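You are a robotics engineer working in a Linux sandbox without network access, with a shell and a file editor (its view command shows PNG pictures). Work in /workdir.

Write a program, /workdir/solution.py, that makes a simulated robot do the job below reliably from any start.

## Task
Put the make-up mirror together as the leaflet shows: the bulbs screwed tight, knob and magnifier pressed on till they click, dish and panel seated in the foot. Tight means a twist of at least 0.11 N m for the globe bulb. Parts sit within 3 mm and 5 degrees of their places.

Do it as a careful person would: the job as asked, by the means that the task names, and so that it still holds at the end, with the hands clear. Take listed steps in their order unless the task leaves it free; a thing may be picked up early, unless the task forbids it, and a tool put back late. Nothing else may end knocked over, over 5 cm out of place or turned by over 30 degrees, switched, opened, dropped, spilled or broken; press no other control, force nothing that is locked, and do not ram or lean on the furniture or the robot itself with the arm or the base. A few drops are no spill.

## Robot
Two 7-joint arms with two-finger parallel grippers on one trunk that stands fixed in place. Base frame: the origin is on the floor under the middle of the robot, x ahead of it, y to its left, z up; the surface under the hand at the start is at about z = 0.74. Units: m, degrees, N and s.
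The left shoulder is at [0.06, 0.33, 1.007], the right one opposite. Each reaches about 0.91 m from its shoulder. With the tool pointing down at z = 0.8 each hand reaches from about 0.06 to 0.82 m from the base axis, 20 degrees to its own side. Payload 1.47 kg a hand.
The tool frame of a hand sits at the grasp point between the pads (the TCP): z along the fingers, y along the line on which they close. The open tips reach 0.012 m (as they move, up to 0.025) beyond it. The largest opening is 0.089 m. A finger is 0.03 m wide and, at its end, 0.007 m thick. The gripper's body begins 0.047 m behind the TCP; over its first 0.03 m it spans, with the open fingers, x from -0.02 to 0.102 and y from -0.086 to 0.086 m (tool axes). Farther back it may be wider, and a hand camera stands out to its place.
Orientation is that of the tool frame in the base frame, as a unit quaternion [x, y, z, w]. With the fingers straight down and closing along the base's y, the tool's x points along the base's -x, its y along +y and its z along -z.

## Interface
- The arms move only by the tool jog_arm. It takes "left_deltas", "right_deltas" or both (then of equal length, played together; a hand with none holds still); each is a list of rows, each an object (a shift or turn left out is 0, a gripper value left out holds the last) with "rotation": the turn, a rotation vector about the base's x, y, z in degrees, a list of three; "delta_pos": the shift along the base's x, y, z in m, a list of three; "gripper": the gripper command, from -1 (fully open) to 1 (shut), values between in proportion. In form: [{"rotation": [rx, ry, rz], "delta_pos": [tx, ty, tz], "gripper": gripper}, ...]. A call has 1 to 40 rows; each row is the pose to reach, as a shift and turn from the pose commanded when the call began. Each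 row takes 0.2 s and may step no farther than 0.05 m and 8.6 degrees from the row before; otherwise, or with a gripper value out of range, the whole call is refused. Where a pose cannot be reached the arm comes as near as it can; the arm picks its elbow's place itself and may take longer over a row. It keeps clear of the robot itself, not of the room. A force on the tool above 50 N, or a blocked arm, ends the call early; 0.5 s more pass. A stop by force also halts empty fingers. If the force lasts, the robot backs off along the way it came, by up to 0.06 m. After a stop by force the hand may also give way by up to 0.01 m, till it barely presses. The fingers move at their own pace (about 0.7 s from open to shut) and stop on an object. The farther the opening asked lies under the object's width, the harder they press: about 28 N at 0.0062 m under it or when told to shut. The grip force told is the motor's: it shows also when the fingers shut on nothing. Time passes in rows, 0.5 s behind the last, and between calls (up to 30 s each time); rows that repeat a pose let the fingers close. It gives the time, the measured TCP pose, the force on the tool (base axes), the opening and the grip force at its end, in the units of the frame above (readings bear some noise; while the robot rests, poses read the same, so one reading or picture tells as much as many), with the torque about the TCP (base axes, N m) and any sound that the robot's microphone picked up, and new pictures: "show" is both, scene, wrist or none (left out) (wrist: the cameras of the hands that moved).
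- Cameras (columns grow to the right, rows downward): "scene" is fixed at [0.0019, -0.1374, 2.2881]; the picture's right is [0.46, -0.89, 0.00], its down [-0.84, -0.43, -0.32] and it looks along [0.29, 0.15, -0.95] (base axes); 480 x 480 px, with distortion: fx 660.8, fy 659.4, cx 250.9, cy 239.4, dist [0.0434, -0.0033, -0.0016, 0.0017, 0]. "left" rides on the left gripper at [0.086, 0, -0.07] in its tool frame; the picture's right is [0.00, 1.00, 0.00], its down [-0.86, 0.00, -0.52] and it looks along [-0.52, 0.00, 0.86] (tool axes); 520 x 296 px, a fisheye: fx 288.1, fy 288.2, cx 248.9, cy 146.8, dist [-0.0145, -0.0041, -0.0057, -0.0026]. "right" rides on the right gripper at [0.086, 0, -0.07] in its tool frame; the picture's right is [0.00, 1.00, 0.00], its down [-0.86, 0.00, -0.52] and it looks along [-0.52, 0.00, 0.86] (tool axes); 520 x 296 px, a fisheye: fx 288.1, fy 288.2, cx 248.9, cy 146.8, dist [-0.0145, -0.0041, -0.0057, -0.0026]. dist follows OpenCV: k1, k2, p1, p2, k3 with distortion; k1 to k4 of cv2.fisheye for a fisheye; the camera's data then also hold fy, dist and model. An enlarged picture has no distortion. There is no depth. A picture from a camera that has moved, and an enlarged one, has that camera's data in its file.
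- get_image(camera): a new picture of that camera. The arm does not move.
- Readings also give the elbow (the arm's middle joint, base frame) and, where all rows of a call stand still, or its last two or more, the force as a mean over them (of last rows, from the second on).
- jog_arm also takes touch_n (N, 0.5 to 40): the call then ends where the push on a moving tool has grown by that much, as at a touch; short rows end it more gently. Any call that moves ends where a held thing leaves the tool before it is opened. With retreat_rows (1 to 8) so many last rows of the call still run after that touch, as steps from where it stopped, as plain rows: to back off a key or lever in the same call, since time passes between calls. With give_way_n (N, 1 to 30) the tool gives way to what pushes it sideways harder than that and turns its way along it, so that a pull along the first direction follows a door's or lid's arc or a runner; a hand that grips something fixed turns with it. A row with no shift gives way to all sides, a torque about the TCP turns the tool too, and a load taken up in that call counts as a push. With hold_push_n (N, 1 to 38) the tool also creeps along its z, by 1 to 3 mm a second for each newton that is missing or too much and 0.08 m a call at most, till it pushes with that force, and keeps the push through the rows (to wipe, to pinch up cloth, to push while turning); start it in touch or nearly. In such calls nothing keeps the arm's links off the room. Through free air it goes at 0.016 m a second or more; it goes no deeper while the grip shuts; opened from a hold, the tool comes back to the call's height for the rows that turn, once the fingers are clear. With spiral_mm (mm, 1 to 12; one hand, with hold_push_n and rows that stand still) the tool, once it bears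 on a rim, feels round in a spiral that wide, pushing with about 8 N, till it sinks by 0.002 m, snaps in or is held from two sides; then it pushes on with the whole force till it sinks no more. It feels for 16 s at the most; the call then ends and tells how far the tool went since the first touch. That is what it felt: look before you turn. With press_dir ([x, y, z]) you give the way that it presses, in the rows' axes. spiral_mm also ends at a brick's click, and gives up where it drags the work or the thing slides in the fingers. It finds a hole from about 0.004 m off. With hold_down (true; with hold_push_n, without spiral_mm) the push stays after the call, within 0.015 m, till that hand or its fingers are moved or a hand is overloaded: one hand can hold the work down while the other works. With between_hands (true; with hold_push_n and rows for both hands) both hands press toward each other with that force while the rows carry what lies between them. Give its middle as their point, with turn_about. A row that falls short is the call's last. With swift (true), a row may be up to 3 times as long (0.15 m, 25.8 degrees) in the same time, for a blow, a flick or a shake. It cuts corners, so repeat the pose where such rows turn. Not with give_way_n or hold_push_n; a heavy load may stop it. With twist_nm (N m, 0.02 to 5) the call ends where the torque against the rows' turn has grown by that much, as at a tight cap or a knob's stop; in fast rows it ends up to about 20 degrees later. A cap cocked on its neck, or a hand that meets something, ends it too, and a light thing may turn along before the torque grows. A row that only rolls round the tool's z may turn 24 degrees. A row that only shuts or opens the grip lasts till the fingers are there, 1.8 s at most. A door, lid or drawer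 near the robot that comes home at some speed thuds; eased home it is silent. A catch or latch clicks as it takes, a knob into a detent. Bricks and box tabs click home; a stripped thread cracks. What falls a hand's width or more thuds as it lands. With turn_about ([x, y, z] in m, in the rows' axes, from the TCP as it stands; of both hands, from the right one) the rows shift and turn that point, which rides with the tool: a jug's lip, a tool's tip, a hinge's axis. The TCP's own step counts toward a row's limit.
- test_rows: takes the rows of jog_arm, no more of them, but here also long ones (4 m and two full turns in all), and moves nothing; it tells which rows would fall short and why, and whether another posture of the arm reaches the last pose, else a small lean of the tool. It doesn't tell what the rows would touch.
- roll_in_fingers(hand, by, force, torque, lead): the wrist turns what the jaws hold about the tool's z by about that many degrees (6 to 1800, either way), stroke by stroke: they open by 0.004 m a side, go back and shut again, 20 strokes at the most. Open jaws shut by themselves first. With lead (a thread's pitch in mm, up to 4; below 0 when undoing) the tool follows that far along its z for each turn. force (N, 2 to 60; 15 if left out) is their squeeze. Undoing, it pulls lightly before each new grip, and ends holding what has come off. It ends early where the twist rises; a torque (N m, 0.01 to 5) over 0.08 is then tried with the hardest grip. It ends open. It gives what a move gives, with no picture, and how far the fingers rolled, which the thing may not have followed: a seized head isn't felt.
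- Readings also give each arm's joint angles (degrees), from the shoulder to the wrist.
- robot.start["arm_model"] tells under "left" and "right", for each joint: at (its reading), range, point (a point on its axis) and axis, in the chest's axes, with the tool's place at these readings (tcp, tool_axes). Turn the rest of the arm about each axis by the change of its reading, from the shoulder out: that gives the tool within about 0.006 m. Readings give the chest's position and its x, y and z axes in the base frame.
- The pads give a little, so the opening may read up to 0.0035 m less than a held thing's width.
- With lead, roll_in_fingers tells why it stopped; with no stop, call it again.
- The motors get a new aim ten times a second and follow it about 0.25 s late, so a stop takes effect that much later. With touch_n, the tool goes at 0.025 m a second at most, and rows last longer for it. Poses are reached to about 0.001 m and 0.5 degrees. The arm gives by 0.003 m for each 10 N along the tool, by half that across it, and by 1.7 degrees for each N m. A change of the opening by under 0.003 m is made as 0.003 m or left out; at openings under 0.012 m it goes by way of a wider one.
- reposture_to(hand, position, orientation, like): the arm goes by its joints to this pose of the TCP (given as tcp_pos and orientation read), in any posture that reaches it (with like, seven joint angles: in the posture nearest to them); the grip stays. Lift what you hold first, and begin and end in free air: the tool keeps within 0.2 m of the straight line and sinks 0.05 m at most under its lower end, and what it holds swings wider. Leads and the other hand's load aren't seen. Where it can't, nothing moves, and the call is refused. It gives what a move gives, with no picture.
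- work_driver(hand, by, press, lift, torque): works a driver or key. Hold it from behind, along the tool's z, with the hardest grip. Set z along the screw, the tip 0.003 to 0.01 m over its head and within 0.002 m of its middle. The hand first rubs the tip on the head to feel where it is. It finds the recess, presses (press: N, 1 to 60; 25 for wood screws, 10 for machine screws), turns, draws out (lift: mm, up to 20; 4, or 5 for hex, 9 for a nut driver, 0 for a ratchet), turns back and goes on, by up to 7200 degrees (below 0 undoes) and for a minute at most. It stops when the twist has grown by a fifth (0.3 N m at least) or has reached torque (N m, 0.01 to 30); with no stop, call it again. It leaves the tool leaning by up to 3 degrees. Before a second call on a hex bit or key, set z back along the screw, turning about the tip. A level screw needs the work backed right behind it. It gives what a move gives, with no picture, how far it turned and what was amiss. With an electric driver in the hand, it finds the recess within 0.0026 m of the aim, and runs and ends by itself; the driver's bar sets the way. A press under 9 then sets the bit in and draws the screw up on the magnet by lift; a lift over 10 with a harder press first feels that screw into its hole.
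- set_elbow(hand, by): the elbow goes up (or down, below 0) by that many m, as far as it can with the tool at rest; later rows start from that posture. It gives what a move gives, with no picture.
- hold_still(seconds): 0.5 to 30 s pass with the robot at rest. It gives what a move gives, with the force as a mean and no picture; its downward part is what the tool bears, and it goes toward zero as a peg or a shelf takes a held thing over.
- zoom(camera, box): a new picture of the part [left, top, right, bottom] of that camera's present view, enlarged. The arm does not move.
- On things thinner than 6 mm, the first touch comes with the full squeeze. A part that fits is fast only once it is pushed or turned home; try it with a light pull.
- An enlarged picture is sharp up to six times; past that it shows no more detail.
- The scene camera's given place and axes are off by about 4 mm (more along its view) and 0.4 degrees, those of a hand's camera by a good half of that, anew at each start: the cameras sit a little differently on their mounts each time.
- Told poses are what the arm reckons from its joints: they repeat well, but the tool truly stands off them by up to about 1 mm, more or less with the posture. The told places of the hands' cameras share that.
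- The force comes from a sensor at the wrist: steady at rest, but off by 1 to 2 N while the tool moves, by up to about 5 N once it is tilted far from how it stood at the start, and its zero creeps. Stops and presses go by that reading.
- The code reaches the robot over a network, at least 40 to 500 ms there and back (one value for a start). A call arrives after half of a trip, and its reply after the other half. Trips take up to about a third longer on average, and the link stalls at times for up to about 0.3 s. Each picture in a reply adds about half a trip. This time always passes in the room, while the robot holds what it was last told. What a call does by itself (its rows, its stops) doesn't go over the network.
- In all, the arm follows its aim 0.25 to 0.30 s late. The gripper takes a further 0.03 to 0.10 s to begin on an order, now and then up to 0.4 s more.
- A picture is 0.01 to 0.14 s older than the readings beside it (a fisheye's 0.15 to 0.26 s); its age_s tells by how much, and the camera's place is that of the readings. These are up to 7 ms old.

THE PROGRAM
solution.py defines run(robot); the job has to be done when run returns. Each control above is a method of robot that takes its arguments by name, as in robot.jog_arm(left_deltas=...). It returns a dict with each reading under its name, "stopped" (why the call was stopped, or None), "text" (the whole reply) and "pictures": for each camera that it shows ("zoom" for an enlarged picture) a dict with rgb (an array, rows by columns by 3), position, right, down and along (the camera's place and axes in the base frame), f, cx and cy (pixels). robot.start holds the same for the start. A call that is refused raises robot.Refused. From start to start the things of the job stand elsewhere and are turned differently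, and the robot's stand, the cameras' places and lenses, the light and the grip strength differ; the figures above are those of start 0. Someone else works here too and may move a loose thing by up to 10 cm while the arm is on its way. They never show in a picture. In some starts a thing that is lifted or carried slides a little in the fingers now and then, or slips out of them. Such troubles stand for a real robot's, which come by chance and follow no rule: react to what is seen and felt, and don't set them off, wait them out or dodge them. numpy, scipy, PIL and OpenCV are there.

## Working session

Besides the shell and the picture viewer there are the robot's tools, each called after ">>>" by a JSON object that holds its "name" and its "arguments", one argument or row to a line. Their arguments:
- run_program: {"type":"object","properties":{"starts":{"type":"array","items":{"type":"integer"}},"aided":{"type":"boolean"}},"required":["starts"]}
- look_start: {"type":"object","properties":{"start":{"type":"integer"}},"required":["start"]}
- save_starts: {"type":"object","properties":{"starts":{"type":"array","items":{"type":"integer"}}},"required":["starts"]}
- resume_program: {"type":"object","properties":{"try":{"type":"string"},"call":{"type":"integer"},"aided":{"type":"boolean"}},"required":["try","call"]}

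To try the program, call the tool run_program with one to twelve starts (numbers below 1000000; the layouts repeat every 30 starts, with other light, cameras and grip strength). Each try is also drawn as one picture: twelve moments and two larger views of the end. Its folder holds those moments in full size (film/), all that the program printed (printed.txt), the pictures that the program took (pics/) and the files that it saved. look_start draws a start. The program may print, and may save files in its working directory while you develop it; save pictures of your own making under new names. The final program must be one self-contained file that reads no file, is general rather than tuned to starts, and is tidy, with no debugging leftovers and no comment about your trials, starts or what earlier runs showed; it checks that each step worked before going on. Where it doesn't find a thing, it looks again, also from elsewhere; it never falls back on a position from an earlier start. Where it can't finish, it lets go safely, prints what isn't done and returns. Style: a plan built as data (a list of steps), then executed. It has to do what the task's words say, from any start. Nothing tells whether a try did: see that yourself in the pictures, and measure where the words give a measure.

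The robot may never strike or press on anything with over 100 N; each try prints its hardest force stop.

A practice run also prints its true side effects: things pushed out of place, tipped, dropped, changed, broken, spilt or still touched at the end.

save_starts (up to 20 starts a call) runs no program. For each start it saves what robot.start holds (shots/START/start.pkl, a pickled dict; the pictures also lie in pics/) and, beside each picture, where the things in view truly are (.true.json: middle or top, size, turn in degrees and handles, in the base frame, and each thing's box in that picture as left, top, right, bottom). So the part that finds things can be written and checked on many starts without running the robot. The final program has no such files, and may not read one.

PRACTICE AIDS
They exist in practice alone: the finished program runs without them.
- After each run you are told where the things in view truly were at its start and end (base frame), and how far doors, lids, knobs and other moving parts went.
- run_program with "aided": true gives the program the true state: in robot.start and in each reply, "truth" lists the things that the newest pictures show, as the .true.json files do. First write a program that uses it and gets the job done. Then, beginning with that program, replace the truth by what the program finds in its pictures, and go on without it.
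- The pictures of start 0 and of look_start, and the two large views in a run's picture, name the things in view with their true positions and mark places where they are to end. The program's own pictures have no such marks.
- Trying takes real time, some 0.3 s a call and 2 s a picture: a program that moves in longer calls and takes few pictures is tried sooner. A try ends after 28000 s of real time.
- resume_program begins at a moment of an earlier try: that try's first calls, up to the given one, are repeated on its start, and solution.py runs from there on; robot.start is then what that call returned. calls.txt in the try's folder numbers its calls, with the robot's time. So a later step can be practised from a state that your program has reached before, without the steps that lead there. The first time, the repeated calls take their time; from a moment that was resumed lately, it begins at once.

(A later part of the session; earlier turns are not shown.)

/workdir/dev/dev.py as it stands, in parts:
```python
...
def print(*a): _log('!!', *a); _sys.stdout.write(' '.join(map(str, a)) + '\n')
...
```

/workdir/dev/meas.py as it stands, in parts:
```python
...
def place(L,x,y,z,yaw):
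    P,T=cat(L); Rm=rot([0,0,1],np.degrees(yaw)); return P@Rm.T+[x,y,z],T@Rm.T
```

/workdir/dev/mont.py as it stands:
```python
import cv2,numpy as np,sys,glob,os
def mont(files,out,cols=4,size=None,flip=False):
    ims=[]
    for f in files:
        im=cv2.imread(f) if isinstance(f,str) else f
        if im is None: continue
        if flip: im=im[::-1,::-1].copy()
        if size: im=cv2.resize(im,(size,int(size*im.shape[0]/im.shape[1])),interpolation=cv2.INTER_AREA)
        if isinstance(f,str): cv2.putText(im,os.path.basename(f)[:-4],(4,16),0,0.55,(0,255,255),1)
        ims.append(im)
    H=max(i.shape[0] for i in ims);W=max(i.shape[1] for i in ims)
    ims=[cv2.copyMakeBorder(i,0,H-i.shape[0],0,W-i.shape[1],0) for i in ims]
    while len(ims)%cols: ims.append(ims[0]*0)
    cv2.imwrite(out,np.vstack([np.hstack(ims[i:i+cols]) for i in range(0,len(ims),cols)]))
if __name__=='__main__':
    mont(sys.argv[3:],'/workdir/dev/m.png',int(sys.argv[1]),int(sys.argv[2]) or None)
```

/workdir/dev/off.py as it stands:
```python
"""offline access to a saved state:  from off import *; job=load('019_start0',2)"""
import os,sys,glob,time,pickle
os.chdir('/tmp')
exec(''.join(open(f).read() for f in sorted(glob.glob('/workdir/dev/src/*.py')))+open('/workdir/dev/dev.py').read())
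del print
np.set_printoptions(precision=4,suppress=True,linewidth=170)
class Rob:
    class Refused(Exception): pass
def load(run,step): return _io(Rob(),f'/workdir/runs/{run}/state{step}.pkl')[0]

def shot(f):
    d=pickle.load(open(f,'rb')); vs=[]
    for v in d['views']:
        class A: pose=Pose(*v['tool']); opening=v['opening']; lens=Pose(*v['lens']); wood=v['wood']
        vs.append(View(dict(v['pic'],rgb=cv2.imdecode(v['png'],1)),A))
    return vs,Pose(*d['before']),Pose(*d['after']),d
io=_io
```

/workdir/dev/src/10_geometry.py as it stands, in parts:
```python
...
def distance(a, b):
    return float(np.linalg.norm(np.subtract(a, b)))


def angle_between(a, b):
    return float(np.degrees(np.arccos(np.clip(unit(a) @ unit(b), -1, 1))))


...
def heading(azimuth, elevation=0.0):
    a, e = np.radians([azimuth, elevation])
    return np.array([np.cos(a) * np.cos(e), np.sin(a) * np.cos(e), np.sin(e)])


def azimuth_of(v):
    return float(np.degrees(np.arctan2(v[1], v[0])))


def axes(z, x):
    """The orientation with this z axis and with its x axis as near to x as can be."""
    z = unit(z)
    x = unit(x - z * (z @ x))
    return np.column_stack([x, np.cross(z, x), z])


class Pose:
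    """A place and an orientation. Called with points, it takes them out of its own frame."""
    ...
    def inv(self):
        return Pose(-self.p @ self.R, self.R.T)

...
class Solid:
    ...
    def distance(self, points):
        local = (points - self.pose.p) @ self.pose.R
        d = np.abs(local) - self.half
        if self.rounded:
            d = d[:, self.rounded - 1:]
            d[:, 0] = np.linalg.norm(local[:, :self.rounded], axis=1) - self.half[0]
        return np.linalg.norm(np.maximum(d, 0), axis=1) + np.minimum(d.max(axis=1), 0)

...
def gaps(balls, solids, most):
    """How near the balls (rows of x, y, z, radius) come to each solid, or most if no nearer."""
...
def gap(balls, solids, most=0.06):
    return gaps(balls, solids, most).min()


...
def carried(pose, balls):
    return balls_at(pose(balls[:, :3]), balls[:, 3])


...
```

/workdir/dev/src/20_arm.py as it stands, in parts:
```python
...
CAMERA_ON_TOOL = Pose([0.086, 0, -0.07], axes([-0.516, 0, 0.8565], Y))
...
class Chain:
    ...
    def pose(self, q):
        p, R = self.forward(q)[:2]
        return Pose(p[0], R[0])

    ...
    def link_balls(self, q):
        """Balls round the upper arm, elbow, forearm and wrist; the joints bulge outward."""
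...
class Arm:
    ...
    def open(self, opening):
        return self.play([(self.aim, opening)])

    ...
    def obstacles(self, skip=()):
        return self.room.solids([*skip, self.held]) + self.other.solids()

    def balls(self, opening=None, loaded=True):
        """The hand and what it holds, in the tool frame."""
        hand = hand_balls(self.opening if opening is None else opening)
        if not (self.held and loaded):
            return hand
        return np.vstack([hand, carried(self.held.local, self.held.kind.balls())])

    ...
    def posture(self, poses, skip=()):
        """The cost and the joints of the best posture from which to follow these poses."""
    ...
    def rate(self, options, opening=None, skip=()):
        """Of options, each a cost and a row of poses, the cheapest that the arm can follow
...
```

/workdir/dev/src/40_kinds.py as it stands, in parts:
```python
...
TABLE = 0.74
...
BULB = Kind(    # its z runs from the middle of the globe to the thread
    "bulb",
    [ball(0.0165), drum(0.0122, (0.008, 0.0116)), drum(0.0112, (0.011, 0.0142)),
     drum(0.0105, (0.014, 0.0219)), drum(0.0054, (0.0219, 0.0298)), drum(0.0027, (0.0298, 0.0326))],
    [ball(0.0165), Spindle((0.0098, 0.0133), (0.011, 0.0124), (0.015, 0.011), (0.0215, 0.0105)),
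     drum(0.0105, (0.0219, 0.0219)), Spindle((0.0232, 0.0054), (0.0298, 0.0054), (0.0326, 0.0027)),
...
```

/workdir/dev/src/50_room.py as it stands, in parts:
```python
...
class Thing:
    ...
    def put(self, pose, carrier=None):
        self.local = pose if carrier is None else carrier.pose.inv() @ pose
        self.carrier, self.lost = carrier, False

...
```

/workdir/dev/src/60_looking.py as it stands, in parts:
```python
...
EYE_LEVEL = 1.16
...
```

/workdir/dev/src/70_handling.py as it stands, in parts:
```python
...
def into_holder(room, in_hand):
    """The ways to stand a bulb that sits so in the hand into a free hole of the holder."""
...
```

```bash
cd /workdir/runs/027_start1 && sed -n '/step 12/,/step 13/p' log.txt | cut -c1-210 | sed -n '42,118p'
```

```text
  measure  #686 bulb [0.4511 -0.1168 0.8441] d [-1.2 0.1 0.9] rot [-0.00 -0.00 -1.00] m [0.80 0.80 0.80 0.34 0.79 0.80] seen [0.88]
   .687 1148s r rep [0.4334 -0.1400 0.8615] w0.0327 F [0.2 0.6 -0.1] Tz-0.04 [35 7 3 127 -27 61 -9] 
   .688 1150s r rep [0.4911 0.0614 0.8167] w0.0327 F [-0.8 3.3 0.0] Tz-0.01 [63 41 0 121 -116 82 74] 
  measure  #690 panel [0.5627 0.1466 0.8965] d [-0.1 0.7 0.2] rot [0.0 0.0 0.0] m [0.78 0.80] seen [0.12]
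  measure  #691 bulb [0.5081 0.0603 0.8163] d [0.4 -0.4 0.3] rot [1.00 -0.00 0.00] m [0.80 0.80 0.80 0.18 0.81 0.68] seen [0.88]
   .692 1152s r jog [0.5093 0.0610 0.8164] w0.0327 F [-0.8 3.3 0.0] Tz-0.01 j7 74 
   .693 1153s r jog [0.5108 0.0605 0.8176] w0.0327 F [-0.7 3.5 0.1] Tz-0.01 j7 74 
   .694 1155s r jog [0.5138 0.0603 0.8163] w0.0333 F [-0.7 2.3 -1.6] Tz-0.01 j7 73 {'touch_n': 2.5} STOP
   .695 1156s r jog [0.5141 0.0602 0.8163] w0.0333 F [-2.5 1.4 -2.6] Tz-0.02 j7 74 
   .696 1160s r jog [0.5142 0.0610 0.8169] w0.0333 F [-3.5 4.4 -3.9] Tz-0.02 j7 161 
   .697 1162s r jog [0.5117 0.0611 0.8188] w0.0333 F [-0.8 3.1 0.4] Tz-0.02 j7 161 
   .698 1165s r jog [0.5111 0.0601 0.8200] w0.0333 F [-0.8 3.4 0.1] Tz-0.02 j7 73 
   .699 1166s r jog [0.5099 0.0617 0.8170] w0.0333 F [-0.7 3.5 -0.1] Tz-0.01 j7 73 
   .700 1167s r jog [0.5095 0.0606 0.8171] w0.0333 F [-0.7 3.4 -0.1] Tz-0.01 j7 73 
   .701 1169s r jog [0.5131 0.0599 0.8163] w0.0333 F [-0.4 3.5 -0.5] Tz-0.02 j7 73 {'touch_n': 2.5} STOP
   .702 1186s r jog [0.5213 0.0610 0.8161] w0.0327 F [-10.1 -3.1 0.9] Tz0.02 j7 74 {'hold_push_n': 8, 'spiral_mm': 3} the right tool went since the first touch: [0.0054, -0.0004, -0.0008]
   .703 1187s r jog [0.5218 0.0615 0.8160] w0.0327 F [-11.1 -2.3 1.1] Tz-0.00 j7 74 
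   .704 1191s r jog [0.5229 0.0610 0.8168] w0.0327 F [-11.2 -3.7 3.5] Tz-0.04 j7 161 
   .705 1192s r jog [0.5225 0.0611 0.8168] w0.0327 F [-4.6 -0.8 -0.8] Tz0.01 j7 161 
   .706 1196s r jog [0.5225 0.0619 0.8158] w0.0327 F [-4.3 0.1 -2.2] Tz0.02 j7 74 
   .707 1197s r jog [0.5150 0.0606 0.8179] w0.0327 F [4.9 2.6 -5.3] Tz0.01 j7 72 
   .708 1198s r jog [0.5126 0.0608 0.8184] w0.0327 F [8.4 3.7 -5.5] Tz0.00 j7 72 
   .709 1200s r jog [0.5132 0.0613 0.8181] w0.0327 F [-0.1 1.9 -2.6] Tz-0.01 j7 72 {'touch_n': 2.5} STOP
   .710 1217s r jog [0.5203 0.0619 0.8196] w0.0327 F [-8.4 2.5 -4.9] Tz-0.02 j7 73 {'hold_push_n': 8, 'spiral_mm': 3} the right tool went since the first touch: [0.0058, -0.0004, 0.0016]
   .711 1218s r jog [0.5204 0.0618 0.8194] w0.0327 F [-9.9 1.2 -4.0] Tz0.00 j7 72 
   .712 1222s r jog [0.5217 0.0600 0.8190] w0.0327 F [-8.6 3.0 -4.5] Tz-0.03 j7 160 
   .713 1223s r jog [0.5211 0.0600 0.8199] w0.0327 F [-3.5 5.8 -5.8] Tz0.02 j7 159 
   .714 1227s r jog [0.5206 0.0609 0.8200] w0.0327 F [-4.6 5.3 -6.5] Tz-0.00 j7 70 
!! screw in bulb 6: the bulb's thread does not take
   .716 1229s r jog [0.4960 0.0578 0.8201] w0.0327 F [-0.2 4.0 -0.2] Tz-0.00 j7 73 
  measure  #717 bulb [0.5122 0.0567 0.8202] d [-0.4 0.3 -0.6] rot [1.00 0.01 0.03] m [0.77 0.77 0.77 0.19 0.76 0.80] seen [0.88]
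   .718 1230s r rep [0.4918 0.0612 0.8167] w0.0327 F [-0.2 4.0 0.0] Tz-0.01 [63 40 0 121 -115 80 73] 
  measure  #720 panel [0.5621 0.1460 0.8970] d [-0.6 -0.5 0.5] rot [0.0 0.0 -0.0] m [0.89 0.89] seen [0.11]
  measure  #721 bulb [0.5080 0.0600 0.8159] d [-0.1 -0.2 0.2] rot [1.00 0.01 -0.01] m [0.80 0.80 0.80 0.20 0.80 0.67] seen [0.88]
   .722 1232s r jog [0.5094 0.0621 0.8187] w0.0327 F [-0.4 3.8 0.1] Tz-0.02 j7 73 
   .723 1233s r jog [0.5100 0.0605 0.8172] w0.0327 F [-0.6 3.7 0.0] Tz-0.02 j7 73 
   .724 1236s r jog [0.5174 0.0603 0.8171] w0.0327 F [0.1 3.5 0.0] Tz-0.00 j7 73 {'touch_n': 2.5} STOP
   .725 1237s r jog [0.5178 0.0602 0.8170] w0.0327 F [-2.4 1.9 0.4] Tz-0.00 j7 73 
   .726 1241s r jog [0.5185 0.0586 0.8182] w0.0327 F [-2.8 3.4 0.4] Tz-0.04 j7 161 
   .727 1242s r jog [0.5178 0.0587 0.8181] w0.0327 F [3.9 5.9 -1.9] Tz-0.03 j7 161 
   .728 1243s r jog [0.5178 0.0588 0.8181] w0.0327 F [-0.2 4.5 -0.4] Tz-0.02 j7 161 
   .729 1244s r jog [0.5180 0.0587 0.8180] w0.0405 F [-0.4 3.8 0.1] Tz-0.01 j7 161 
   .730 1245s r jog [0.5177 0.0597 0.8171] w0.0405 F [-0.4 3.9 0.1] Tz0.00 j7 161 
   .731 1246s r jog [0.5181 0.0597 0.8170] w0.0405 F [-0.2 3.6 -0.2] Tz-0.01 j7 112 
   .732 1247s r jog [0.5179 0.0598 0.8174] w0.0324 F [-0.3 3.7 0.5] Tz-0.03 j7 112 
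   .733 1249s r jog [0.5186 0.0589 0.8176] w0.0324 F [-0.3 1.3 1.1] Tz-0.02 j7 156 {'twist_nm': 0.15}
   .734 1250s r jog [0.5183 0.0599 0.8174] w0.0396 F [-0.3 3.8 0.0] Tz-0.01 j7 156 
   .735 1250s r jog [0.5184 0.0598 0.8176] w0.0396 F [-0.3 3.7 0.0] Tz-0.01 j7 155 
   .736 1252s r jog [0.5188 0.0596 0.8172] w0.0396 F [-0.3 3.6 -0.1] Tz-0.01 j7 112 
   .737 1253s r jog [0.5185 0.0596 0.8172] w0.0327 F [-0.6 3.3 0.4] Tz-0.02 j7 112 
   .738 1254s r jog [0.5187 0.0591 0.8175] w0.0327 F [0.1 1.3 0.3] Tz0.01 j7 156 {'twist_nm': 0.15}
   .739 1255s r jog [0.5192 0.0598 0.8174] w0.0399 F [-0.3 3.6 0.0] Tz-0.01 j7 156 
   .740 1256s r jog [0.5193 0.0596 0.8176] w0.0405 F [-0.4 3.6 0.1] Tz-0.02 j7 156 
   .741 1257s r jog [0.5190 0.0597 0.8173] w0.0405 F [-0.6 3.2 0.1] Tz-0.02 j7 112 
   .742 1258s r jog [0.5188 0.0599 0.8174] w0.0324 F [-0.7 3.4 0.4] Tz-0.03 j7 112 
   .743 1260s r jog [0.5190 0.0591 0.8177] w0.0324 F [-2.2 0.6 1.8] Tz-0.03 j7 156 {'twist_nm': 0.15}
   .744 1262s r jog [0.5189 0.0591 0.8177] w0.0396 F [-0.4 3.8 0.0] Tz-0.01 j7 156 
   .745 1262s r jog [0.5184 0.0602 0.8179] w0.0396 F [-0.3 3.6 0.0] Tz-0.01 j7 155 
   .746 1264s r jog [0.5195 0.0600 0.8180] w0.0396 F [-0.4 3.7 0.2] Tz-0.02 j7 112 
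   .747 1265s r jog [0.5196 0.0597 0.8170] w0.0327 F [-0.7 2.9 1.2] Tz-0.01 j7 112 
   .748 1266s r jog [0.5196 0.0592 0.8175] w0.0327 F [0.1 1.1 0.6] Tz-0.04 j7 156 {'twist_nm': 0.15}
   .749 1267s r jog [0.5191 0.0600 0.8174] w0.0399 F [-0.5 3.7 0.0] Tz-0.01 j7 156 
   .750 1268s r jog [0.5192 0.0599 0.8176] w0.0399 F [-0.4 3.5 0.1] Tz-0.01 j7 155 
   .751 1269s r jog [0.5190 0.0601 0.8172] w0.0405 F [-0.3 3.4 0.3] Tz-0.01 j7 112 
   .752 1270s r jog [0.5190 0.0598 0.8172] w0.0324 F [-0.6 2.9 0.6] Tz-0.03 j7 112 
   .753 1272s r jog [0.5192 0.0592 0.8178] w0.0324 F [-0.6 1.2 0.8] Tz-0.01 j7 156 {'twist_nm': 0.15}
   .754 1273s r jog [0.5200 0.0601 0.8174] w0.0396 F [-0.6 3.5 0.1] Tz-0.01 j7 156 
   .755 1274s r jog [0.5201 0.0599 0.8176] w0.0396 F [-0.4 3.7 0.1] Tz-0.01 j7 155 
   .756 1275s r jog [0.5201 0.0603 0.8182] w0.0399 F [-0.6 3.5 0.0] Tz-0.01 j7 112 
   .757 1276s r jog [0.5192 0.0599 0.8170] w0.0327 F [-0.4 3.7 0.2] Tz-0.02 j7 112 
   .758 1278s r jog [0.5196 0.0590 0.8174] w0.0327 F [-2.6 0.9 1.0] Tz-0.04 j7 156 {'twist_nm': 0.15}
   .759 1279s r jog [0.5195 0.0591 0.8175] w0.0399 F [-0.5 3.8 0.3] Tz-0.01 j7 156 
   .760 1280s r jog [0.5207 0.0594 0.8172] w0.0399 F [-0.6 3.6 0.2] Tz-0.01 j7 156 
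   .761 1281s r jog [0.5200 0.0599 0.8180] w0.0399 F [-0.5 3.8 0.2] Tz-0.01 j7 112 
   .762 1282s r jog [0.5198 0.0599 0.8174] w0.0324 F [-0.7 3.3 -0.1] Tz-0.01 j7 112 
   .763 1284s r jog [0.5202 0.0593 0.8175] w0.0324 F [-0.4 3.3 0.2] Tz-0.02 j7 156 {'twist_nm': 0.15}
   .764 1285s r jog [0.5196 0.0601 0.8175] w0.0399 F [-0.5 3.6 0.0] Tz-0.02 j7 156 
```

```bash
cd /workdir/dev && cat > t13.py <<'EOF'
from off import *
job=load('027_start5',0)
arm=job.right
print(np.degrees(arm.q), arm.pose.p, job.room.wall)
job.left.q=np.radians([4,-15,-14,114,4,97,-171]); job.left.pose=job.left.chain.pose(job.left.q)
target=np.array([0.45,-0.2,TABLE]); place=(0.33,-0.2)
opts=[(30 * np.hypot(x, y), np.array([place[0] + x, place[1] + y, EYE_LEVEL])) for x, y in ((0, 0), (-0.08, 0), (0, -0.1), (0, 0.1), (-0.1, -0.15))]
options=[(cost, [Pose(place, axes(target - place, np.cross(target - place, heading(roll)))) @ CAMERA_ON_TOOL.inv()]) for cost, place in opts for roll in (0,160,180,200)]
c,poses,q=arm.rate(options)
print(c,np.degrees(q))
solids=arm.obstacles(); hand=arm.balls()
for s in np.linspace(0,1,11):
    qq=arm.q+s*(q-arm.q)
    g=gaps(arm.chain.link_balls(qq),solids,0.06); h=gaps(carried(arm.chain.pose(qq),hand),solids,0.06)
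    print(round(s,1),arm.chain.pose(qq).p,g.min(),g.argmin(),h.min(),h.argmin(),gap(arm.chain.link_balls(qq)[-7:],[arm.column]))
EOF
python3 t13.py; ls ../runs/027_start5 ../runs/027_start5/film | head -40
```

```text
[-64.6 -20.3  35.7 115.4  11.8  81.6 147.7] [ 0.4292 -0.4757  1.0745] -0.5485569355222075
1.2233678409094966 [ -25.5385  -18.7279   30.      115.2384   20.2951   94.3024 -159.5267]
0.0 [ 0.429 -0.476  1.074] 0.012000000000000156 2 -0.01445033623952885 2 0.06
0.1 [ 0.4339 -0.4486  1.0726] 0.026853448371389733 2 0.021861586737119132 2 0.06
0.2 [ 0.4367 -0.421   1.0715] 0.04216764635029816 2 0.013952205561922358 2 0.06
0.3 [ 0.4376 -0.3935  1.0705] 0.057903012313975134 2 0.03483460139327423 2 0.06
0.4 [ 0.4366 -0.3661  1.0698] 0.06 0 0.06 0 0.06
0.5 [ 0.4337 -0.3391  1.0692] 0.06 0 0.06 0 0.06
0.6 [ 0.4289 -0.3125  1.0688] 0.06 0 0.06 0 0.06
0.7 [ 0.4224 -0.2866  1.0687] 0.06 0 0.06 0 0.06
0.8 [ 0.414  -0.2613  1.0687] 0.06 0 0.06 0 0.06
0.9 [ 0.404  -0.2368  1.0689] 0.06 0 0.06 0 0.06
1.0 [ 0.3924 -0.2133  1.0693] 0.06 0 0.06 0 0.06
../runs/027_start5:
calls.txt
film
film.png
log.txt
pics
printed.txt
solution.py
state0.pkl

../runs/027_start5/film:
00_0s.png
01_6s.png
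02_11s.png
03_18s.png
04_23s.png
05_29s.png
06_35s.png
07_40s.png
08_46s.png
09_52s.png
10_57s.png
11_58s.png
```

```bash
cd /workdir/dev && cat > t14.py <<'EOF'
from off import *
job=load('027_start3',10)
arm=job.right; room=job.room
for t in room.things: print(t.name,t.pose.p,t.pose.z if t.kind is BULB else azimuth_of(t.pose.x),bool(t.carrier))
vs,b,a,d=shot('/workdir/runs/027_start3/p0430_measure_bulb.pkl')
bulb=min(room.bulbs,key=lambda x:distance(x.pose.p[:2],a.p[:2]))
arm.pose=vs[0].tool; arm.q=np.radians([11,50,-1,64,18,94,31]); arm.opening=0.034
bulb.put(a,arm); arm.held=bulb
print('local',bulb.local.p,bulb.local.z, angle_between(bulb.local.z,Z))
solids=arm.obstacles(); hands=arm.balls(),arm.balls(loaded=False)
res=[]
for cost,poses in into_holder(room,bulb.local):
    g=[gaps(carried(p,hands[i>0]),solids,0.02) for i,p in enumerate(poses)]
    m=np.min(g,axis=0)
    res.append((m.min(),m.argmin(),poses[-1].p,poses[-1].z,poses))
res.sort(key=lambda r:-r[0])
for r in res[:8]: print(r[:4], arm.posture(r[4])[0])
EOF
python3 t14.py
```

```text
tray [ 0.4989 -0.1248  0.757 ] 0.11154788136646475 False
panel [0.5671 0.1303 0.8961] -90.4542531463863 False
foot [0.5623 0.1305 0.7741] -90.4542531463863 True
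leaflet [0.7287 0.1079 0.74  ] -98.0092682031008 False
bulb [0.5453 0.2165 0.8961] [ 1.     -0.0079  0.0017] True
bulb [ 0.5761 -0.1552  0.7605] [-0.9839  0.1787  0.0081] False
bulb [ 0.4626 -0.1805  0.7605] [ 0.9471 -0.3206  0.0166] False
bulb [0.5438 0.0445 0.976 ] [ 1.     -0.0079  0.0017] True
bulb [0.5452 0.2165 0.9761] [ 1.     -0.0079  0.0017] True
bulb [ 0.6376 -0.1873  0.7565] [-0.0831  0.9961  0.0313] False
knob [0.532  0.0947 0.795 ] 29.545716352095102 True
dish [0.5326 0.1667 0.7921] 89.54574685361368 True
magnifier [ 0.4805 -0.2958  0.754 ] -1.2268469604860726e-14 False
local [0.0081 0.0003 0.0199] [-0.8223  0.2248  0.5227] 58.48337682931676
(np.float64(-0.0010535979156021556), np.int64(3), array([ 0.4257, -0.0348,  0.7863]), array([ 0.5251, -0.6715, -0.5227])) 1.4245122254287055
(np.float64(-0.0010535979156022042), np.int64(3), array([ 0.4258, -0.0918,  0.7863]), array([ 0.5251, -0.6715, -0.5227])) 1.5525933584430958
(np.float64(-0.0010535979156491891), np.int64(3), array([ 0.5718, -0.0707,  0.7863]), array([-0.5251,  0.6715, -0.5227])) 1.1918578363021417
(np.float64(-0.0010535979156492377), np.int64(3), array([ 0.5719, -0.1277,  0.7863]), array([-0.5251,  0.6715, -0.5227])) 1.1787901900810849
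(np.float64(-0.0010535979156729817), np.int64(3), array([ 0.4777, -0.1103,  0.7863]), array([ 0.8441,  0.119 , -0.5227])) 1.8074709098049107
(np.float64(-0.0010535979156730303), np.int64(3), array([ 0.4157, -0.1104,  0.7863]), array([ 0.8441,  0.119 , -0.5227])) 2.121403674482509
(np.float64(-0.0010535979156730442), np.int64(3), array([ 0.5397, -0.1102,  0.7863]), array([ 0.8441,  0.119 , -0.5227])) 1.6724563650806459
(np.float64(-0.0010535979156938748), np.int64(3), array([ 0.4808, -0.1208,  0.7863]), array([ 0.6715,  0.5251, -0.5227])) 1.7367768787293232
```

```bash
cd /workdir/runs/027_start6 && head -16 log.txt | cut -c1-200; head -24 calls.txt | cut -c1-160; ls pics | head -12; cd /workdir/dev; python3 mont.py 3 500 $(ls ../runs/027_start6/pics/*zoom*.png | head -6)
```

```text
== step 0 find the parts at call 0 0s real 0
   .1 2s l rep [0.3913 0.3718 1.0683] w0.0888 F [-0.7 -0.1 -0.3] Tz0.00 [5 -15 -15 114 4 97 -170] 
   .3 6s l jog [0.3906 0.3729 1.0685] w0.0328 F [-0.5 -0.1 -0.3] Tz0.00 j7 -170 
   .6 9s l jog [0.3904 0.3737 1.0684] w0.0888 F [-0.5 -0.1 -0.5] Tz0.00 j7 -170 
!! find the parts: the left camera does not see its fingers clearly
   .11 14s l rep [0.3905 0.3736 1.0684] w0.0888 F [-0.6 -0.1 -0.3] Tz0.00 [5 -15 -16 114 4 97 -170] 
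   .13 16s l jog [0.3905 0.3737 1.0684] w0.0328 F [-0.4 -0.1 -0.3] Tz0.01 j7 -170 
   .16 19s l jog [0.3905 0.3737 1.0684] w0.0884 F [-0.6 -0.2 -0.3] Tz-0.00 j7 -170 
  stock 4s wall -0.500 panel [0.445 0.340 0.788] -103 foot [0.464 0.084 0.774] 30 leaflet [0.668 0.016 0.740] -83
   .22 32s r rep [0.3923 -0.2137 1.0691] w0.0888 F [0.1 0.0 0.0] Tz-0.01 [-42 -23 42 115 25 97 -165] 
   .24 35s r jog [0.3921 -0.2131 1.0694] w0.0328 F [0.4 -0.1 0.0] Tz-0.00 j7 -165 
   .27 38s r jog [0.3921 -0.2131 1.0694] w0.0884 F [0.3 -0.1 0.1] Tz0.01 j7 -165 
  look  #33 bulb [0.4004 -0.3230 0.7565] d [-0.9 0.8 0.0] rot [0.76 -0.63 -0.15] m [0.74 0.74 0.74 0.75 0.81 0.81] seen [1.00]
  look  #34 bulb [0.4310 -0.2459 0.7605] d [0.4 -0.5 -0.0] rot [-0.32 0.95 0.00] m [0.72 0.72 0.72 0.72 0.80 0.45] seen [1.00]
  look FAIL #35 knob [0.3709 -0.2307 0.7610] d [0.0 0.0 0.0] rot [-0.00 0.00 1.00] m [0.54 0.54] seen [1.00]
  look  #36 dish [0.5081 -0.2215 0.7680] d [-1.3 -0.3 -0.0] rot [-0.0 -0.0 1.6] m [0.69 0.36 0.36 0.69] seen [1.00]
1 2.3 s reposture_to
2 3.6 s hold_still
3 5.8 s jog_arm
4 7.1 s hold_still
5 7.4 s zoom
6 9.2 s jog_arm
7 10.4 s hold_still
8 10.7 s zoom
9 11.0 s zoom
10 12.5 s hold_still
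11 13.5 s reposture_to
12 14.8 s hold_still
13 16.2 s jog_arm
14 17.4 s hold_still
15 17.7 s zoom
16 19.4 s jog_arm
17 20.6 s hold_still
18 20.9 s zoom
19 21.2 s zoom
20 21.8 s get_image
21 22.2 s get_image
22 32.5 s reposture_to
23 33.7 s hold_still
24 35.1 s jog_arm
000_left.json
000_left.png
000_right.json
000_right.png
000_scene.json
000_scene.png
006_zoom.json
006_zoom.png
009_zoom.json
009_zoom.png
010_zoom.json
010_zoom.png
```

View /workdir/dev/m.png

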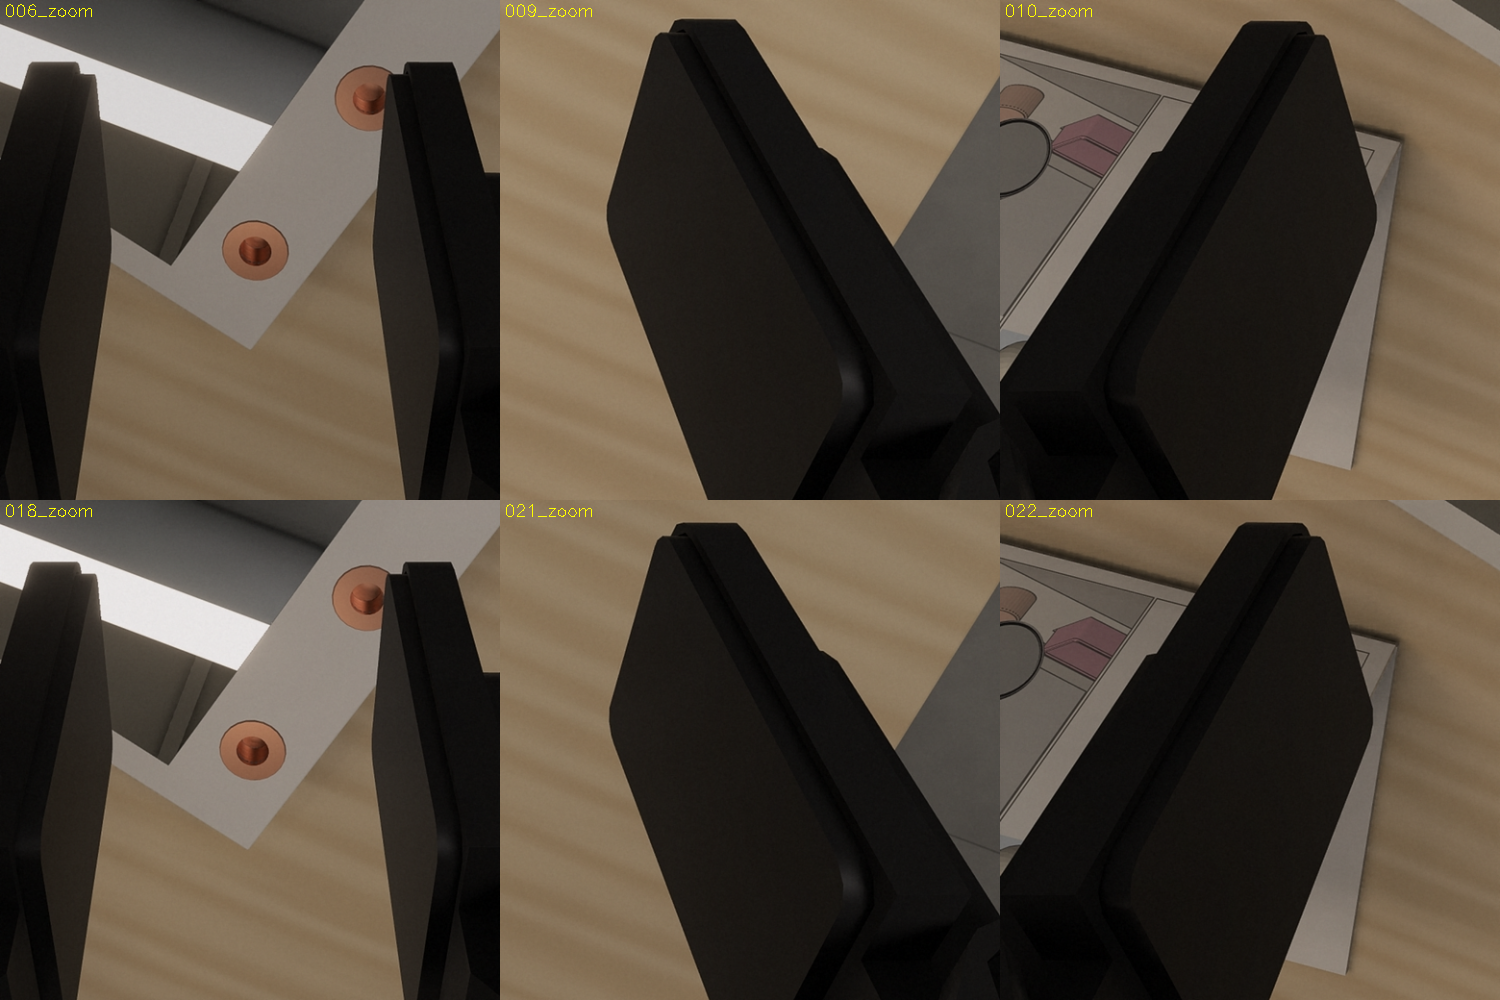

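```bash
cd /workdir/runs && grep -h "FAIL" 02[3-7]*/log.txt | cut -c1-170; python3 - <<'EOF'
import re,glob,collections,numpy as np
S=collections.defaultdict(list)
for f in glob.glob('/workdir/runs/027*/log.txt'):
    for l in open(f):
        m=re.match(r'  (look|measure|confirm) +(FAIL )?#\d+ (\w+) .* m \[([^\]]*)\]',l)
        if m and m[4]: S[m[1],m[3]].append(max(map(float,m[4].split())))
for k,v in sorted(S.items()): print(k,len(v),np.round(np.percentile(v,[0,10,50]),2))
EOF
cd /workdir/dev; python3 mont.py 4 400 ../runs/027_start6/v0035* $(ls ../runs/027_start[146]/v*look_knob* | head -3) $(ls ../runs/027_start[1346]/v*confirm_knob* | head -4)
```

```text
  look FAIL #619 bulb [0.4395 -0.3146 0.7565] d [0.0 0.0 0.0] rot [-0.94 -0.34 0.05] m [0.21] seen [1.00]
  look FAIL #633 bulb [0.4393 -0.3147 0.7565] d [0.0 0.0 0.0] rot [-0.96 -0.28 0.04] m [0.22 0.20] seen [1.00]
  look FAIL #647 bulb [0.4392 -0.3149 0.7565] d [0.0 0.0 0.0] rot [-0.96 -0.29 0.04] m [0.26 0.22] seen [1.00]
  look FAIL #461 bulb [0.3583 -0.1636 0.7605] d [0.0 0.0 0.0] rot [0.08 -1.00 -0.03] m [0.33 0.11] seen [1.00]
  look FAIL #25 bulb [0.6395 -0.1820 0.7565] d [0.0 0.0 0.0] rot [-0.00 -0.00 -1.00] m [0.31 0.31] seen [1.00]
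  look FAIL #34 bulb [0.6366 -0.1820 0.7565] d [0.0 0.0 0.0] rot [-0.00 -0.00 -1.00] m [0.32 0.32] seen [1.00]
  look FAIL #36 foot [0.4592 0.1333 0.7740] d [0.0 0.0 0.0] rot [0.0 0.0 0.0] m [0.70 0.70] seen [0.88]
  confirm FAIL #116 dish [0.4803 0.1765 0.7920] d [0.0 0.0 0.0] rot [0.0 0.0 0.0] m [0.40 0.75] seen [0.88]
  look FAIL #25 bulb [0.6401 -0.1826 0.7565] d [0.0 0.0 0.0] rot [-0.00 -0.00 -1.00] m [0.31 0.32] seen [1.00]
  look FAIL #34 bulb [0.6375 -0.1826 0.7565] d [0.0 0.0 0.0] rot [-0.00 -0.00 -1.00] m [0.33 0.30] seen [1.00]
  look FAIL #35 knob [0.3709 -0.2307 0.7610] d [0.0 0.0 0.0] rot [-0.00 0.00 1.00] m [0.54 0.54] seen [1.00]
  look FAIL #44 knob [0.3712 -0.2308 0.7610] d [0.0 0.0 0.0] rot [0.00 0.00 1.00] m [0.43 0.43] seen [1.00]
  look FAIL #489 bulb [0.4303 -0.2455 0.7605] d [0.0 0.0 0.0] rot [-0.31 0.95 0.04] m [0.28 0.25 0.08] seen [1.00]
('confirm', 'dish') 5 [0.68 0.71 0.77]
('confirm', 'knob') 5 [0.75 0.79 0.86]
('look', 'bulb') 69 [0.28 0.72 0.82]
('look', 'dish') 15 [0.62 0.67 0.74]
('look', 'foot') 27 [0.7  0.83 0.95]
('look', 'knob') 17 [0.43 0.56 0.67]
('look', 'magnifier') 14 [0.7  0.79 0.86]
('look', 'panel') 4 [0.91 0.92 0.94]
('measure', 'bulb') 69 [0.63 0.69 0.78]
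('measure', 'dish') 10 [0.6  0.62 0.66]
('measure', 'foot') 4 [0.87 0.88 0.92]
('measure', 'knob') 10 [0.89 0.91 0.92]
('measure', 'magnifier') 6 [0.67 0.67 0.72]
('measure', 'panel') 42 [0.71 0.72 0.83]
('measure', 'tray') 8 [0.63 0.7  0.76]
```

View /workdir/dev/m.png

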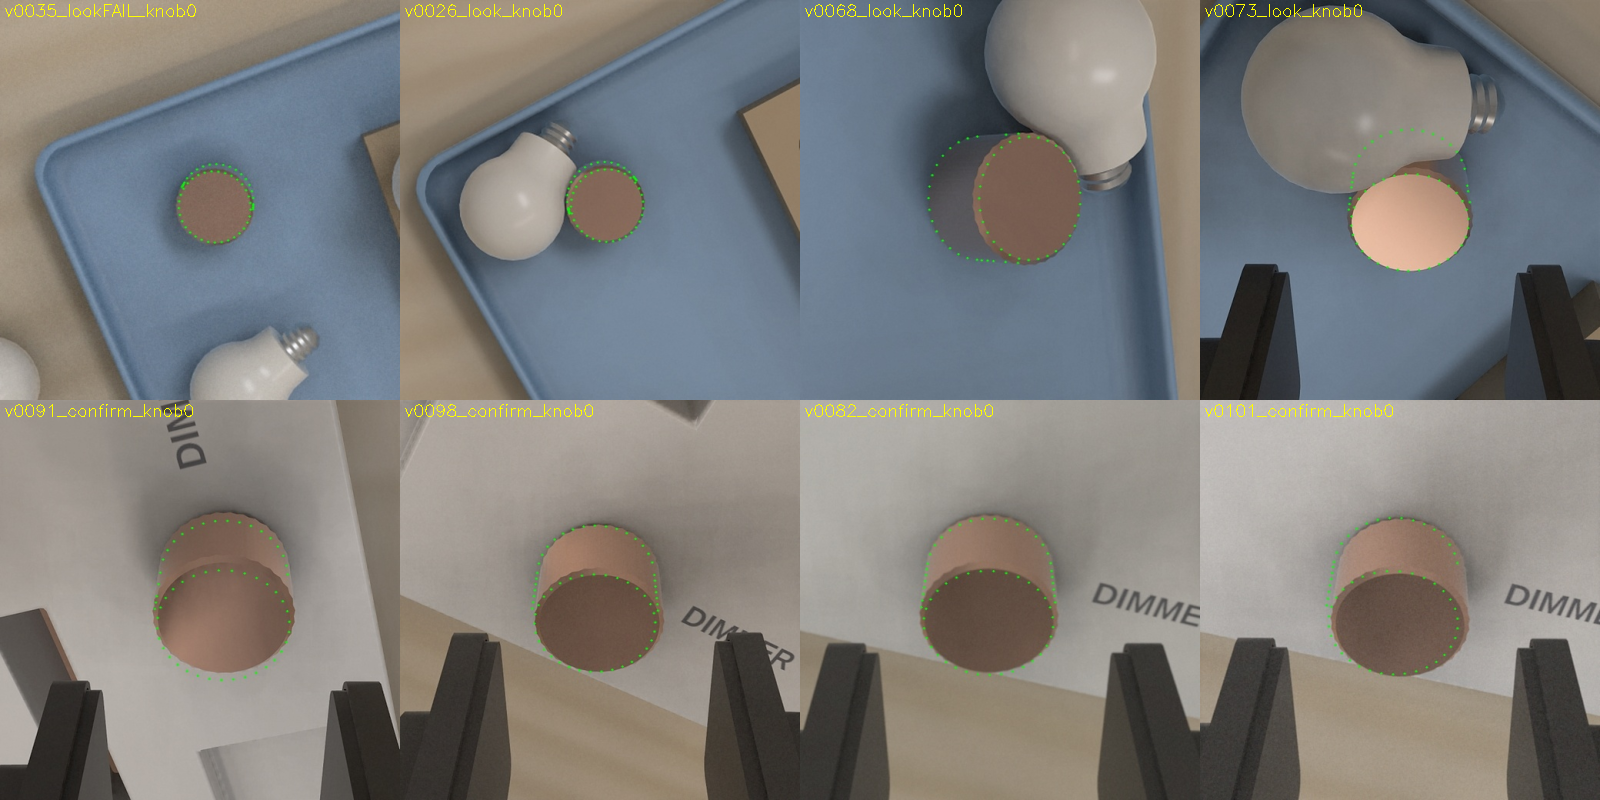

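```bash
cd /workdir/runs && sed -n '/step 11/,/step 12/p' 027_start6/log.txt | grep -v "jog" | cut -c1-200 | head -40; sed -n '/step 1 /,/step 2/p' 027_start1/log.txt | cut -c1-200 | head -22; grep -h "look.*bulb" 027_start6/log.txt | cut -c1-120 | head
```

```text
== step 11 screw in bulb 5 at call 483 936s real 1283
  rate aim_camera 96 options cost 1.0 0.3s [-0.17 -0.55 -0.82] [0.78 -0.58 0.23]
   .484 938s r rep [0.4482 -0.1772 0.9653] w0.0404 F [-1.1 -1.0 0.1] Tz0.01 [54 -5 1 152 -92 81 17] 
   .485 940s r rep [0.4829 -0.1922 0.8805] w0.0404 F [-0.8 -0.7 0.2] Tz0.02 [32 21 -2 106 -23 81 80] 
  look  #488 bulb [0.3995 -0.3230 0.7565] d [-0.3 -0.3 0.0] rot [0.80 -0.60 0.01] m [0.71 0.72 0.71 0.73 0.73 0.73] seen [1.00]
  look FAIL #489 bulb [0.4303 -0.2455 0.7605] d [0.0 0.0 0.0] rot [-0.31 0.95 0.04] m [0.28 0.25 0.08] seen [1.00]
!! screw in bulb 5: the bulb is not where it was
   .491 950s r rep [0.3910 -0.2459 1.0675] w0.0404 F [0.0 -0.5 0.2] Tz0.03 [15 -12 -3 111 3 98 -168] 
  look  #494 bulb [0.4502 -0.2410 0.7605] d [0.3 -0.0 -0.0] rot [-0.31 0.95 -0.03] m [0.71 0.71 0.71 0.71 0.83 0.44] seen [1.00]
  stock 2s wall -0.533 bulb [0.450 -0.241 0.760] 108
  rate aim_camera 48 options cost 1.3 0.3s [0.05 0.66 -0.75] [-0.96 -0.17 -0.22]
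   .497 962s r rep [0.4840 -0.0527 0.9919] w0.0404 F [0.4 -1.2 0.5] Tz0.01 [16 -4 5 127 52 50 154] 
  rate aim_camera 48 options cost 1.2 0.3s [0.29 0.72 -0.63] [-0.93 0.36 -0.02]
   .500 966s r rep [0.4406 -0.0269 0.9833] w0.0404 F [0.5 -1.2 0.4] Tz0.00 [33 -15 0 144 79 26 168] 
  measure  #502 panel [0.5603 0.0825 0.8971] d [0.0 -0.1 0.2] rot [-0.2 0.2 -0.1] m [0.78 0.78 0.78 0.26 0.29] seen [0.62]
  rate aim_camera 96 options cost 1.0 0.2s [0.03 0.21 -0.98] [-1.00 0.01 -0.03]
   .503 970s r rep [0.4074 -0.2701 0.8921] w0.0404 F [0.0 -0.8 0.3] Tz0.01 [-12 -19 16 150 23 49 168] 
  look  #506 bulb [0.4006 -0.3230 0.7565] d [1.1 0.1 0.0] rot [0.79 -0.61 -0.05] m [0.73 0.74 0.73 0.83 0.83 0.66] seen [1.00]
  look  #507 bulb [0.4504 -0.2407 0.7605] d [0.2 0.3 0.0] rot [-0.35 0.94 0.04] m [0.70 0.70 0.70 0.85 0.85 0.51] seen [1.00]
  rate take 126 options cost 5.3 0.5s [-0.25 0.69 -0.68] [-0.24 0.64 0.73]
   .508 981s r rep [0.4613 -0.2716 0.8395] w0.0404 F [0.3 -1.1 0.2] Tz0.01 [-15 18 3 123 40 73 -145] 
  look  #512 bulb [0.4496 -0.2411 0.7616] d [-0.8 -0.4 1.1] rot [-0.33 0.95 0.01] m [0.19 0.71 0.71 0.71 0.81 0.81] seen [1.00]
  measure  #519 bulb [0.4595 -0.2653 0.8175] d [-2.1 -0.2 2.4] rot [-0.32 0.95 0.05] m [0.86 0.85 0.86 0.86 0.85 0.85] seen [0.92]
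  rate stand_up 72 options cost 2.0 0.1s [-0.61 0.37 -0.70] [0.61 -0.34 -0.71]
   .520 1004s r rep [0.4065 -0.1716 0.8291] w0.0328 F [0.4 -1.1 0.3] Tz0.02 [11 22 -3 116 28 81 23] 
  measure  #522 tray [0.4466 -0.1726 0.7570] d [-2.9 1.8 0.0] rot [0.0 0.0 -0.4] m [0.76 0.76] seen [0.61]
  measure  #523 bulb [0.3881 -0.1609 0.8228] d [0.5 0.3 -0.6] rot [0.01 -0.00 -1.00] m [0.73 0.75 0.23 0.30 0.76 0.71] seen [0.92]
  rate take 120 options cost 0.9 0.5s [0.00 0.00 -1.00] [1.00 0.00 0.00]
   .530 1019s r rep [0.3910 -0.1760 0.8861] w0.0404 F [-0.3 -0.8 0.3] Tz0.02 [16 0 2 129 13 69 28] 
   .531 1020s r rep [0.3850 -0.1575 0.8594] w0.0404 F [0.4 -0.6 0.5] Tz0.02 [28 -10 0 147 0 43 28] 
  look  #535 bulb [0.3853 -0.1575 0.7795] d [0.7 0.3 0.0] rot [-0.00 -0.00 -1.00] m [0.81 0.81] seen [1.00]
  measure  #542 bulb [0.3833 -0.1578 0.8448] d [-1.2 -0.1 0.1] rot [0.02 -0.00 -1.00] m [0.72 0.72 0.72 0.42 0.73 0.74] seen [0.87]
   .543 1042s r rep [0.4101 0.0119 0.9172] w0.0324 F [-1.1 -1.1 -0.2] Tz0.01 [67 18 3 122 -71 80 48] 
   .544 1043s r rep [0.4907 0.1698 0.8168] w0.0324 F [-0.3 -1.5 0.2] Tz-0.01 [68 53 0 98 -108 80 62] 
  measure  #546 panel [0.5609 0.0815 0.8968] d [0.6 -1.1 -0.3] rot [0.0 -0.0 -0.0] m [0.71 0.71] seen [0.12]
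  measure  #547 bulb [0.5057 0.1681 0.8170] d [-0.0 0.5 0.5] rot [1.00 -0.02 -0.00] m [0.70 0.69 0.69 0.18 0.70 0.77] seen [0.88]
  tight after 1052
== step 12 screw in bulb 6 at call 656 1223s real 1700
== step 1 stand the foot facing the robot at call 28 24s real 35
   .29 30s l rep [0.3295 0.5008 1.0800] w0.0888 F [0.7 0.4 -0.2] Tz-0.00 [-10 -32 -16 127 -8 85 -158] 
   .31 38s r jog [0.3920 -0.2136 1.0690] w0.0708 F [-0.4 -0.2 -0.6] Tz-0.01 j7 -165 
   .32 41s r rep [0.4855 0.1301 0.8505] w0.0708 F [0.2 0.2 0.0] Tz-0.02 [46 37 2 84 -2 59 -34] 
  look  #34 foot [0.4592 0.1333 0.7740] d [-1.4 -0.4 0.0] rot [-0.0 0.0 0.2] m [0.98 0.98] seen [0.95]
   .35 48s r jog [0.4839 0.1304 0.8053] w0.0708 F [0.0 0.1 0.0] Tz-0.01 j7 -34 {'touch_n': 5}
  look FAIL #36 foot [0.4592 0.1333 0.7740] d [0.0 0.0 0.0] rot [0.0 0.0 0.0] m [0.70 0.70] seen [0.88]
!! stand the foot facing the robot: the foot is not where it was
   .38 51s r jog [0.4851 0.1303 0.8495] w0.0708 F [-0.2 0.0 -0.4] Tz-0.01 j7 -34 
   .39 53s r rep [0.4172 0.1201 1.0660] w0.0708 F [-0.7 0.3 -0.6] Tz-0.01 [42 23 2 72 18 89 -118] 
  stock 1s wall -0.500 foot [0.459 0.133 0.774] 82
   .42 59s l rep [0.3302 0.5001 1.0801] w0.0888 F [0.0 0.1 0.0] Tz-0.00 [-12 -32 -15 127 -8 85 -24] 
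   .44 67s r rep [0.4839 0.1297 0.8498] w0.0708 F [-0.3 0.1 -0.1] Tz-0.01 [46 37 1 85 -1 59 -35] 
  look  #46 foot [0.4590 0.1334 0.7740] d [-0.4 0.3 0.0] rot [-0.0 0.0 0.1] m [0.98 0.98] seen [0.95]
   .47 74s r jog [0.4837 0.1298 0.8046] w0.0708 F [0.0 0.2 0.1] Tz-0.01 j7 -35 {'touch_n': 5}
  look  #48 foot [0.4592 0.1335 0.7740] d [0.2 0.1 -0.0] rot [-0.0 -0.0 -0.1] m [0.95 0.95] seen [0.88]
   .49 75s r jog [0.4837 0.1302 0.8059] w0.0708 F [-0.1 0.3 0.1] Tz-0.01 j7 -34 
   .50 76s r jog [0.4834 0.1313 0.8049] w0.0708 F [-0.1 0.2 0.0] Tz-0.01 j7 -34 
   .51 78s r jog [0.4843 0.1303 0.7869] w0.0711 F [-0.4 -0.7 3.3] Tz-0.06 j7 -34 {'touch_n': 5}
   .52 80s r jog [0.4838 0.1308 0.7885] w0.0648 F [-1.9 -0.3 3.9] Tz0.18 j7 -35 
   .53 81s r jog [0.4829 0.1296 0.7987] w0.0648 F [-0.4 0.3 -10.4] Tz0.00 j7 -34 
   .54 90s r jog [0.5151 0.1295 0.8019] w0.0648 F [-0.2 0.3 -9.6] Tz-0.01 j7 87 
  look  #33 bulb [0.4004 -0.3230 0.7565] d [-0.9 0.8 0.0] rot [0.76 -0.63 -0.15] m [0.74 0.74 0.74 0.75 0.81 0.81] seen 
  look  #34 bulb [0.4310 -0.2459 0.7605] d [0.4 -0.5 -0.0] rot [-0.32 0.95 0.00] m [0.72 0.72 0.72 0.72 0.80 0.45] seen 
  look  #75 bulb [0.4303 -0.2455 0.7605] d [-0.7 0.4 -0.0] rot [-0.31 0.95 0.04] m [0.71 0.70 0.71 0.81 0.81 0.82] seen 
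  look  #76 bulb [0.3998 -0.3227 0.7565] d [-0.6 0.3 -0.0] rot [0.80 -0.60 0.01] m [0.71 0.72 0.71 0.68 0.70 0.70] seen 
  look  #202 bulb [0.5111 -0.1027 0.7795] d [0.6 -0.1 0.0] rot [-0.00 -0.00 -1.00] m [0.84 0.84] seen [1.00]
  look  #274 bulb [0.3863 -0.1026 0.7795] d [-0.2 0.1 0.0] rot [-0.00 -0.00 -1.00] m [0.83 0.83] seen [1.00]
  look  #345 bulb [0.4485 -0.1027 0.7795] d [0.2 -0.1 0.0] rot [-0.00 -0.00 -1.00] m [0.83 0.83] seen [1.00]
  look  #417 bulb [0.3864 -0.1598 0.7795] d [-0.1 0.3 -0.0] rot [-0.00 -0.00 -1.00] m [0.78 0.78] seen [1.00]
  look  #488 bulb [0.3995 -0.3230 0.7565] d [-0.3 -0.3 0.0] rot [0.80 -0.60 0.01] m [0.71 0.72 0.71 0.73 0.73 0.73] seen
  look FAIL #489 bulb [0.4303 -0.2455 0.7605] d [0.0 0.0 0.0] rot [-0.31 0.95 0.04] m [0.28 0.25 0.08] seen [1.00]
```

```bash
cd /workdir/dev; python3 mont.py 2 700 ../runs/027_start1/v0036* ../runs/027_start1/v0048*
```

```text
(no output)
```

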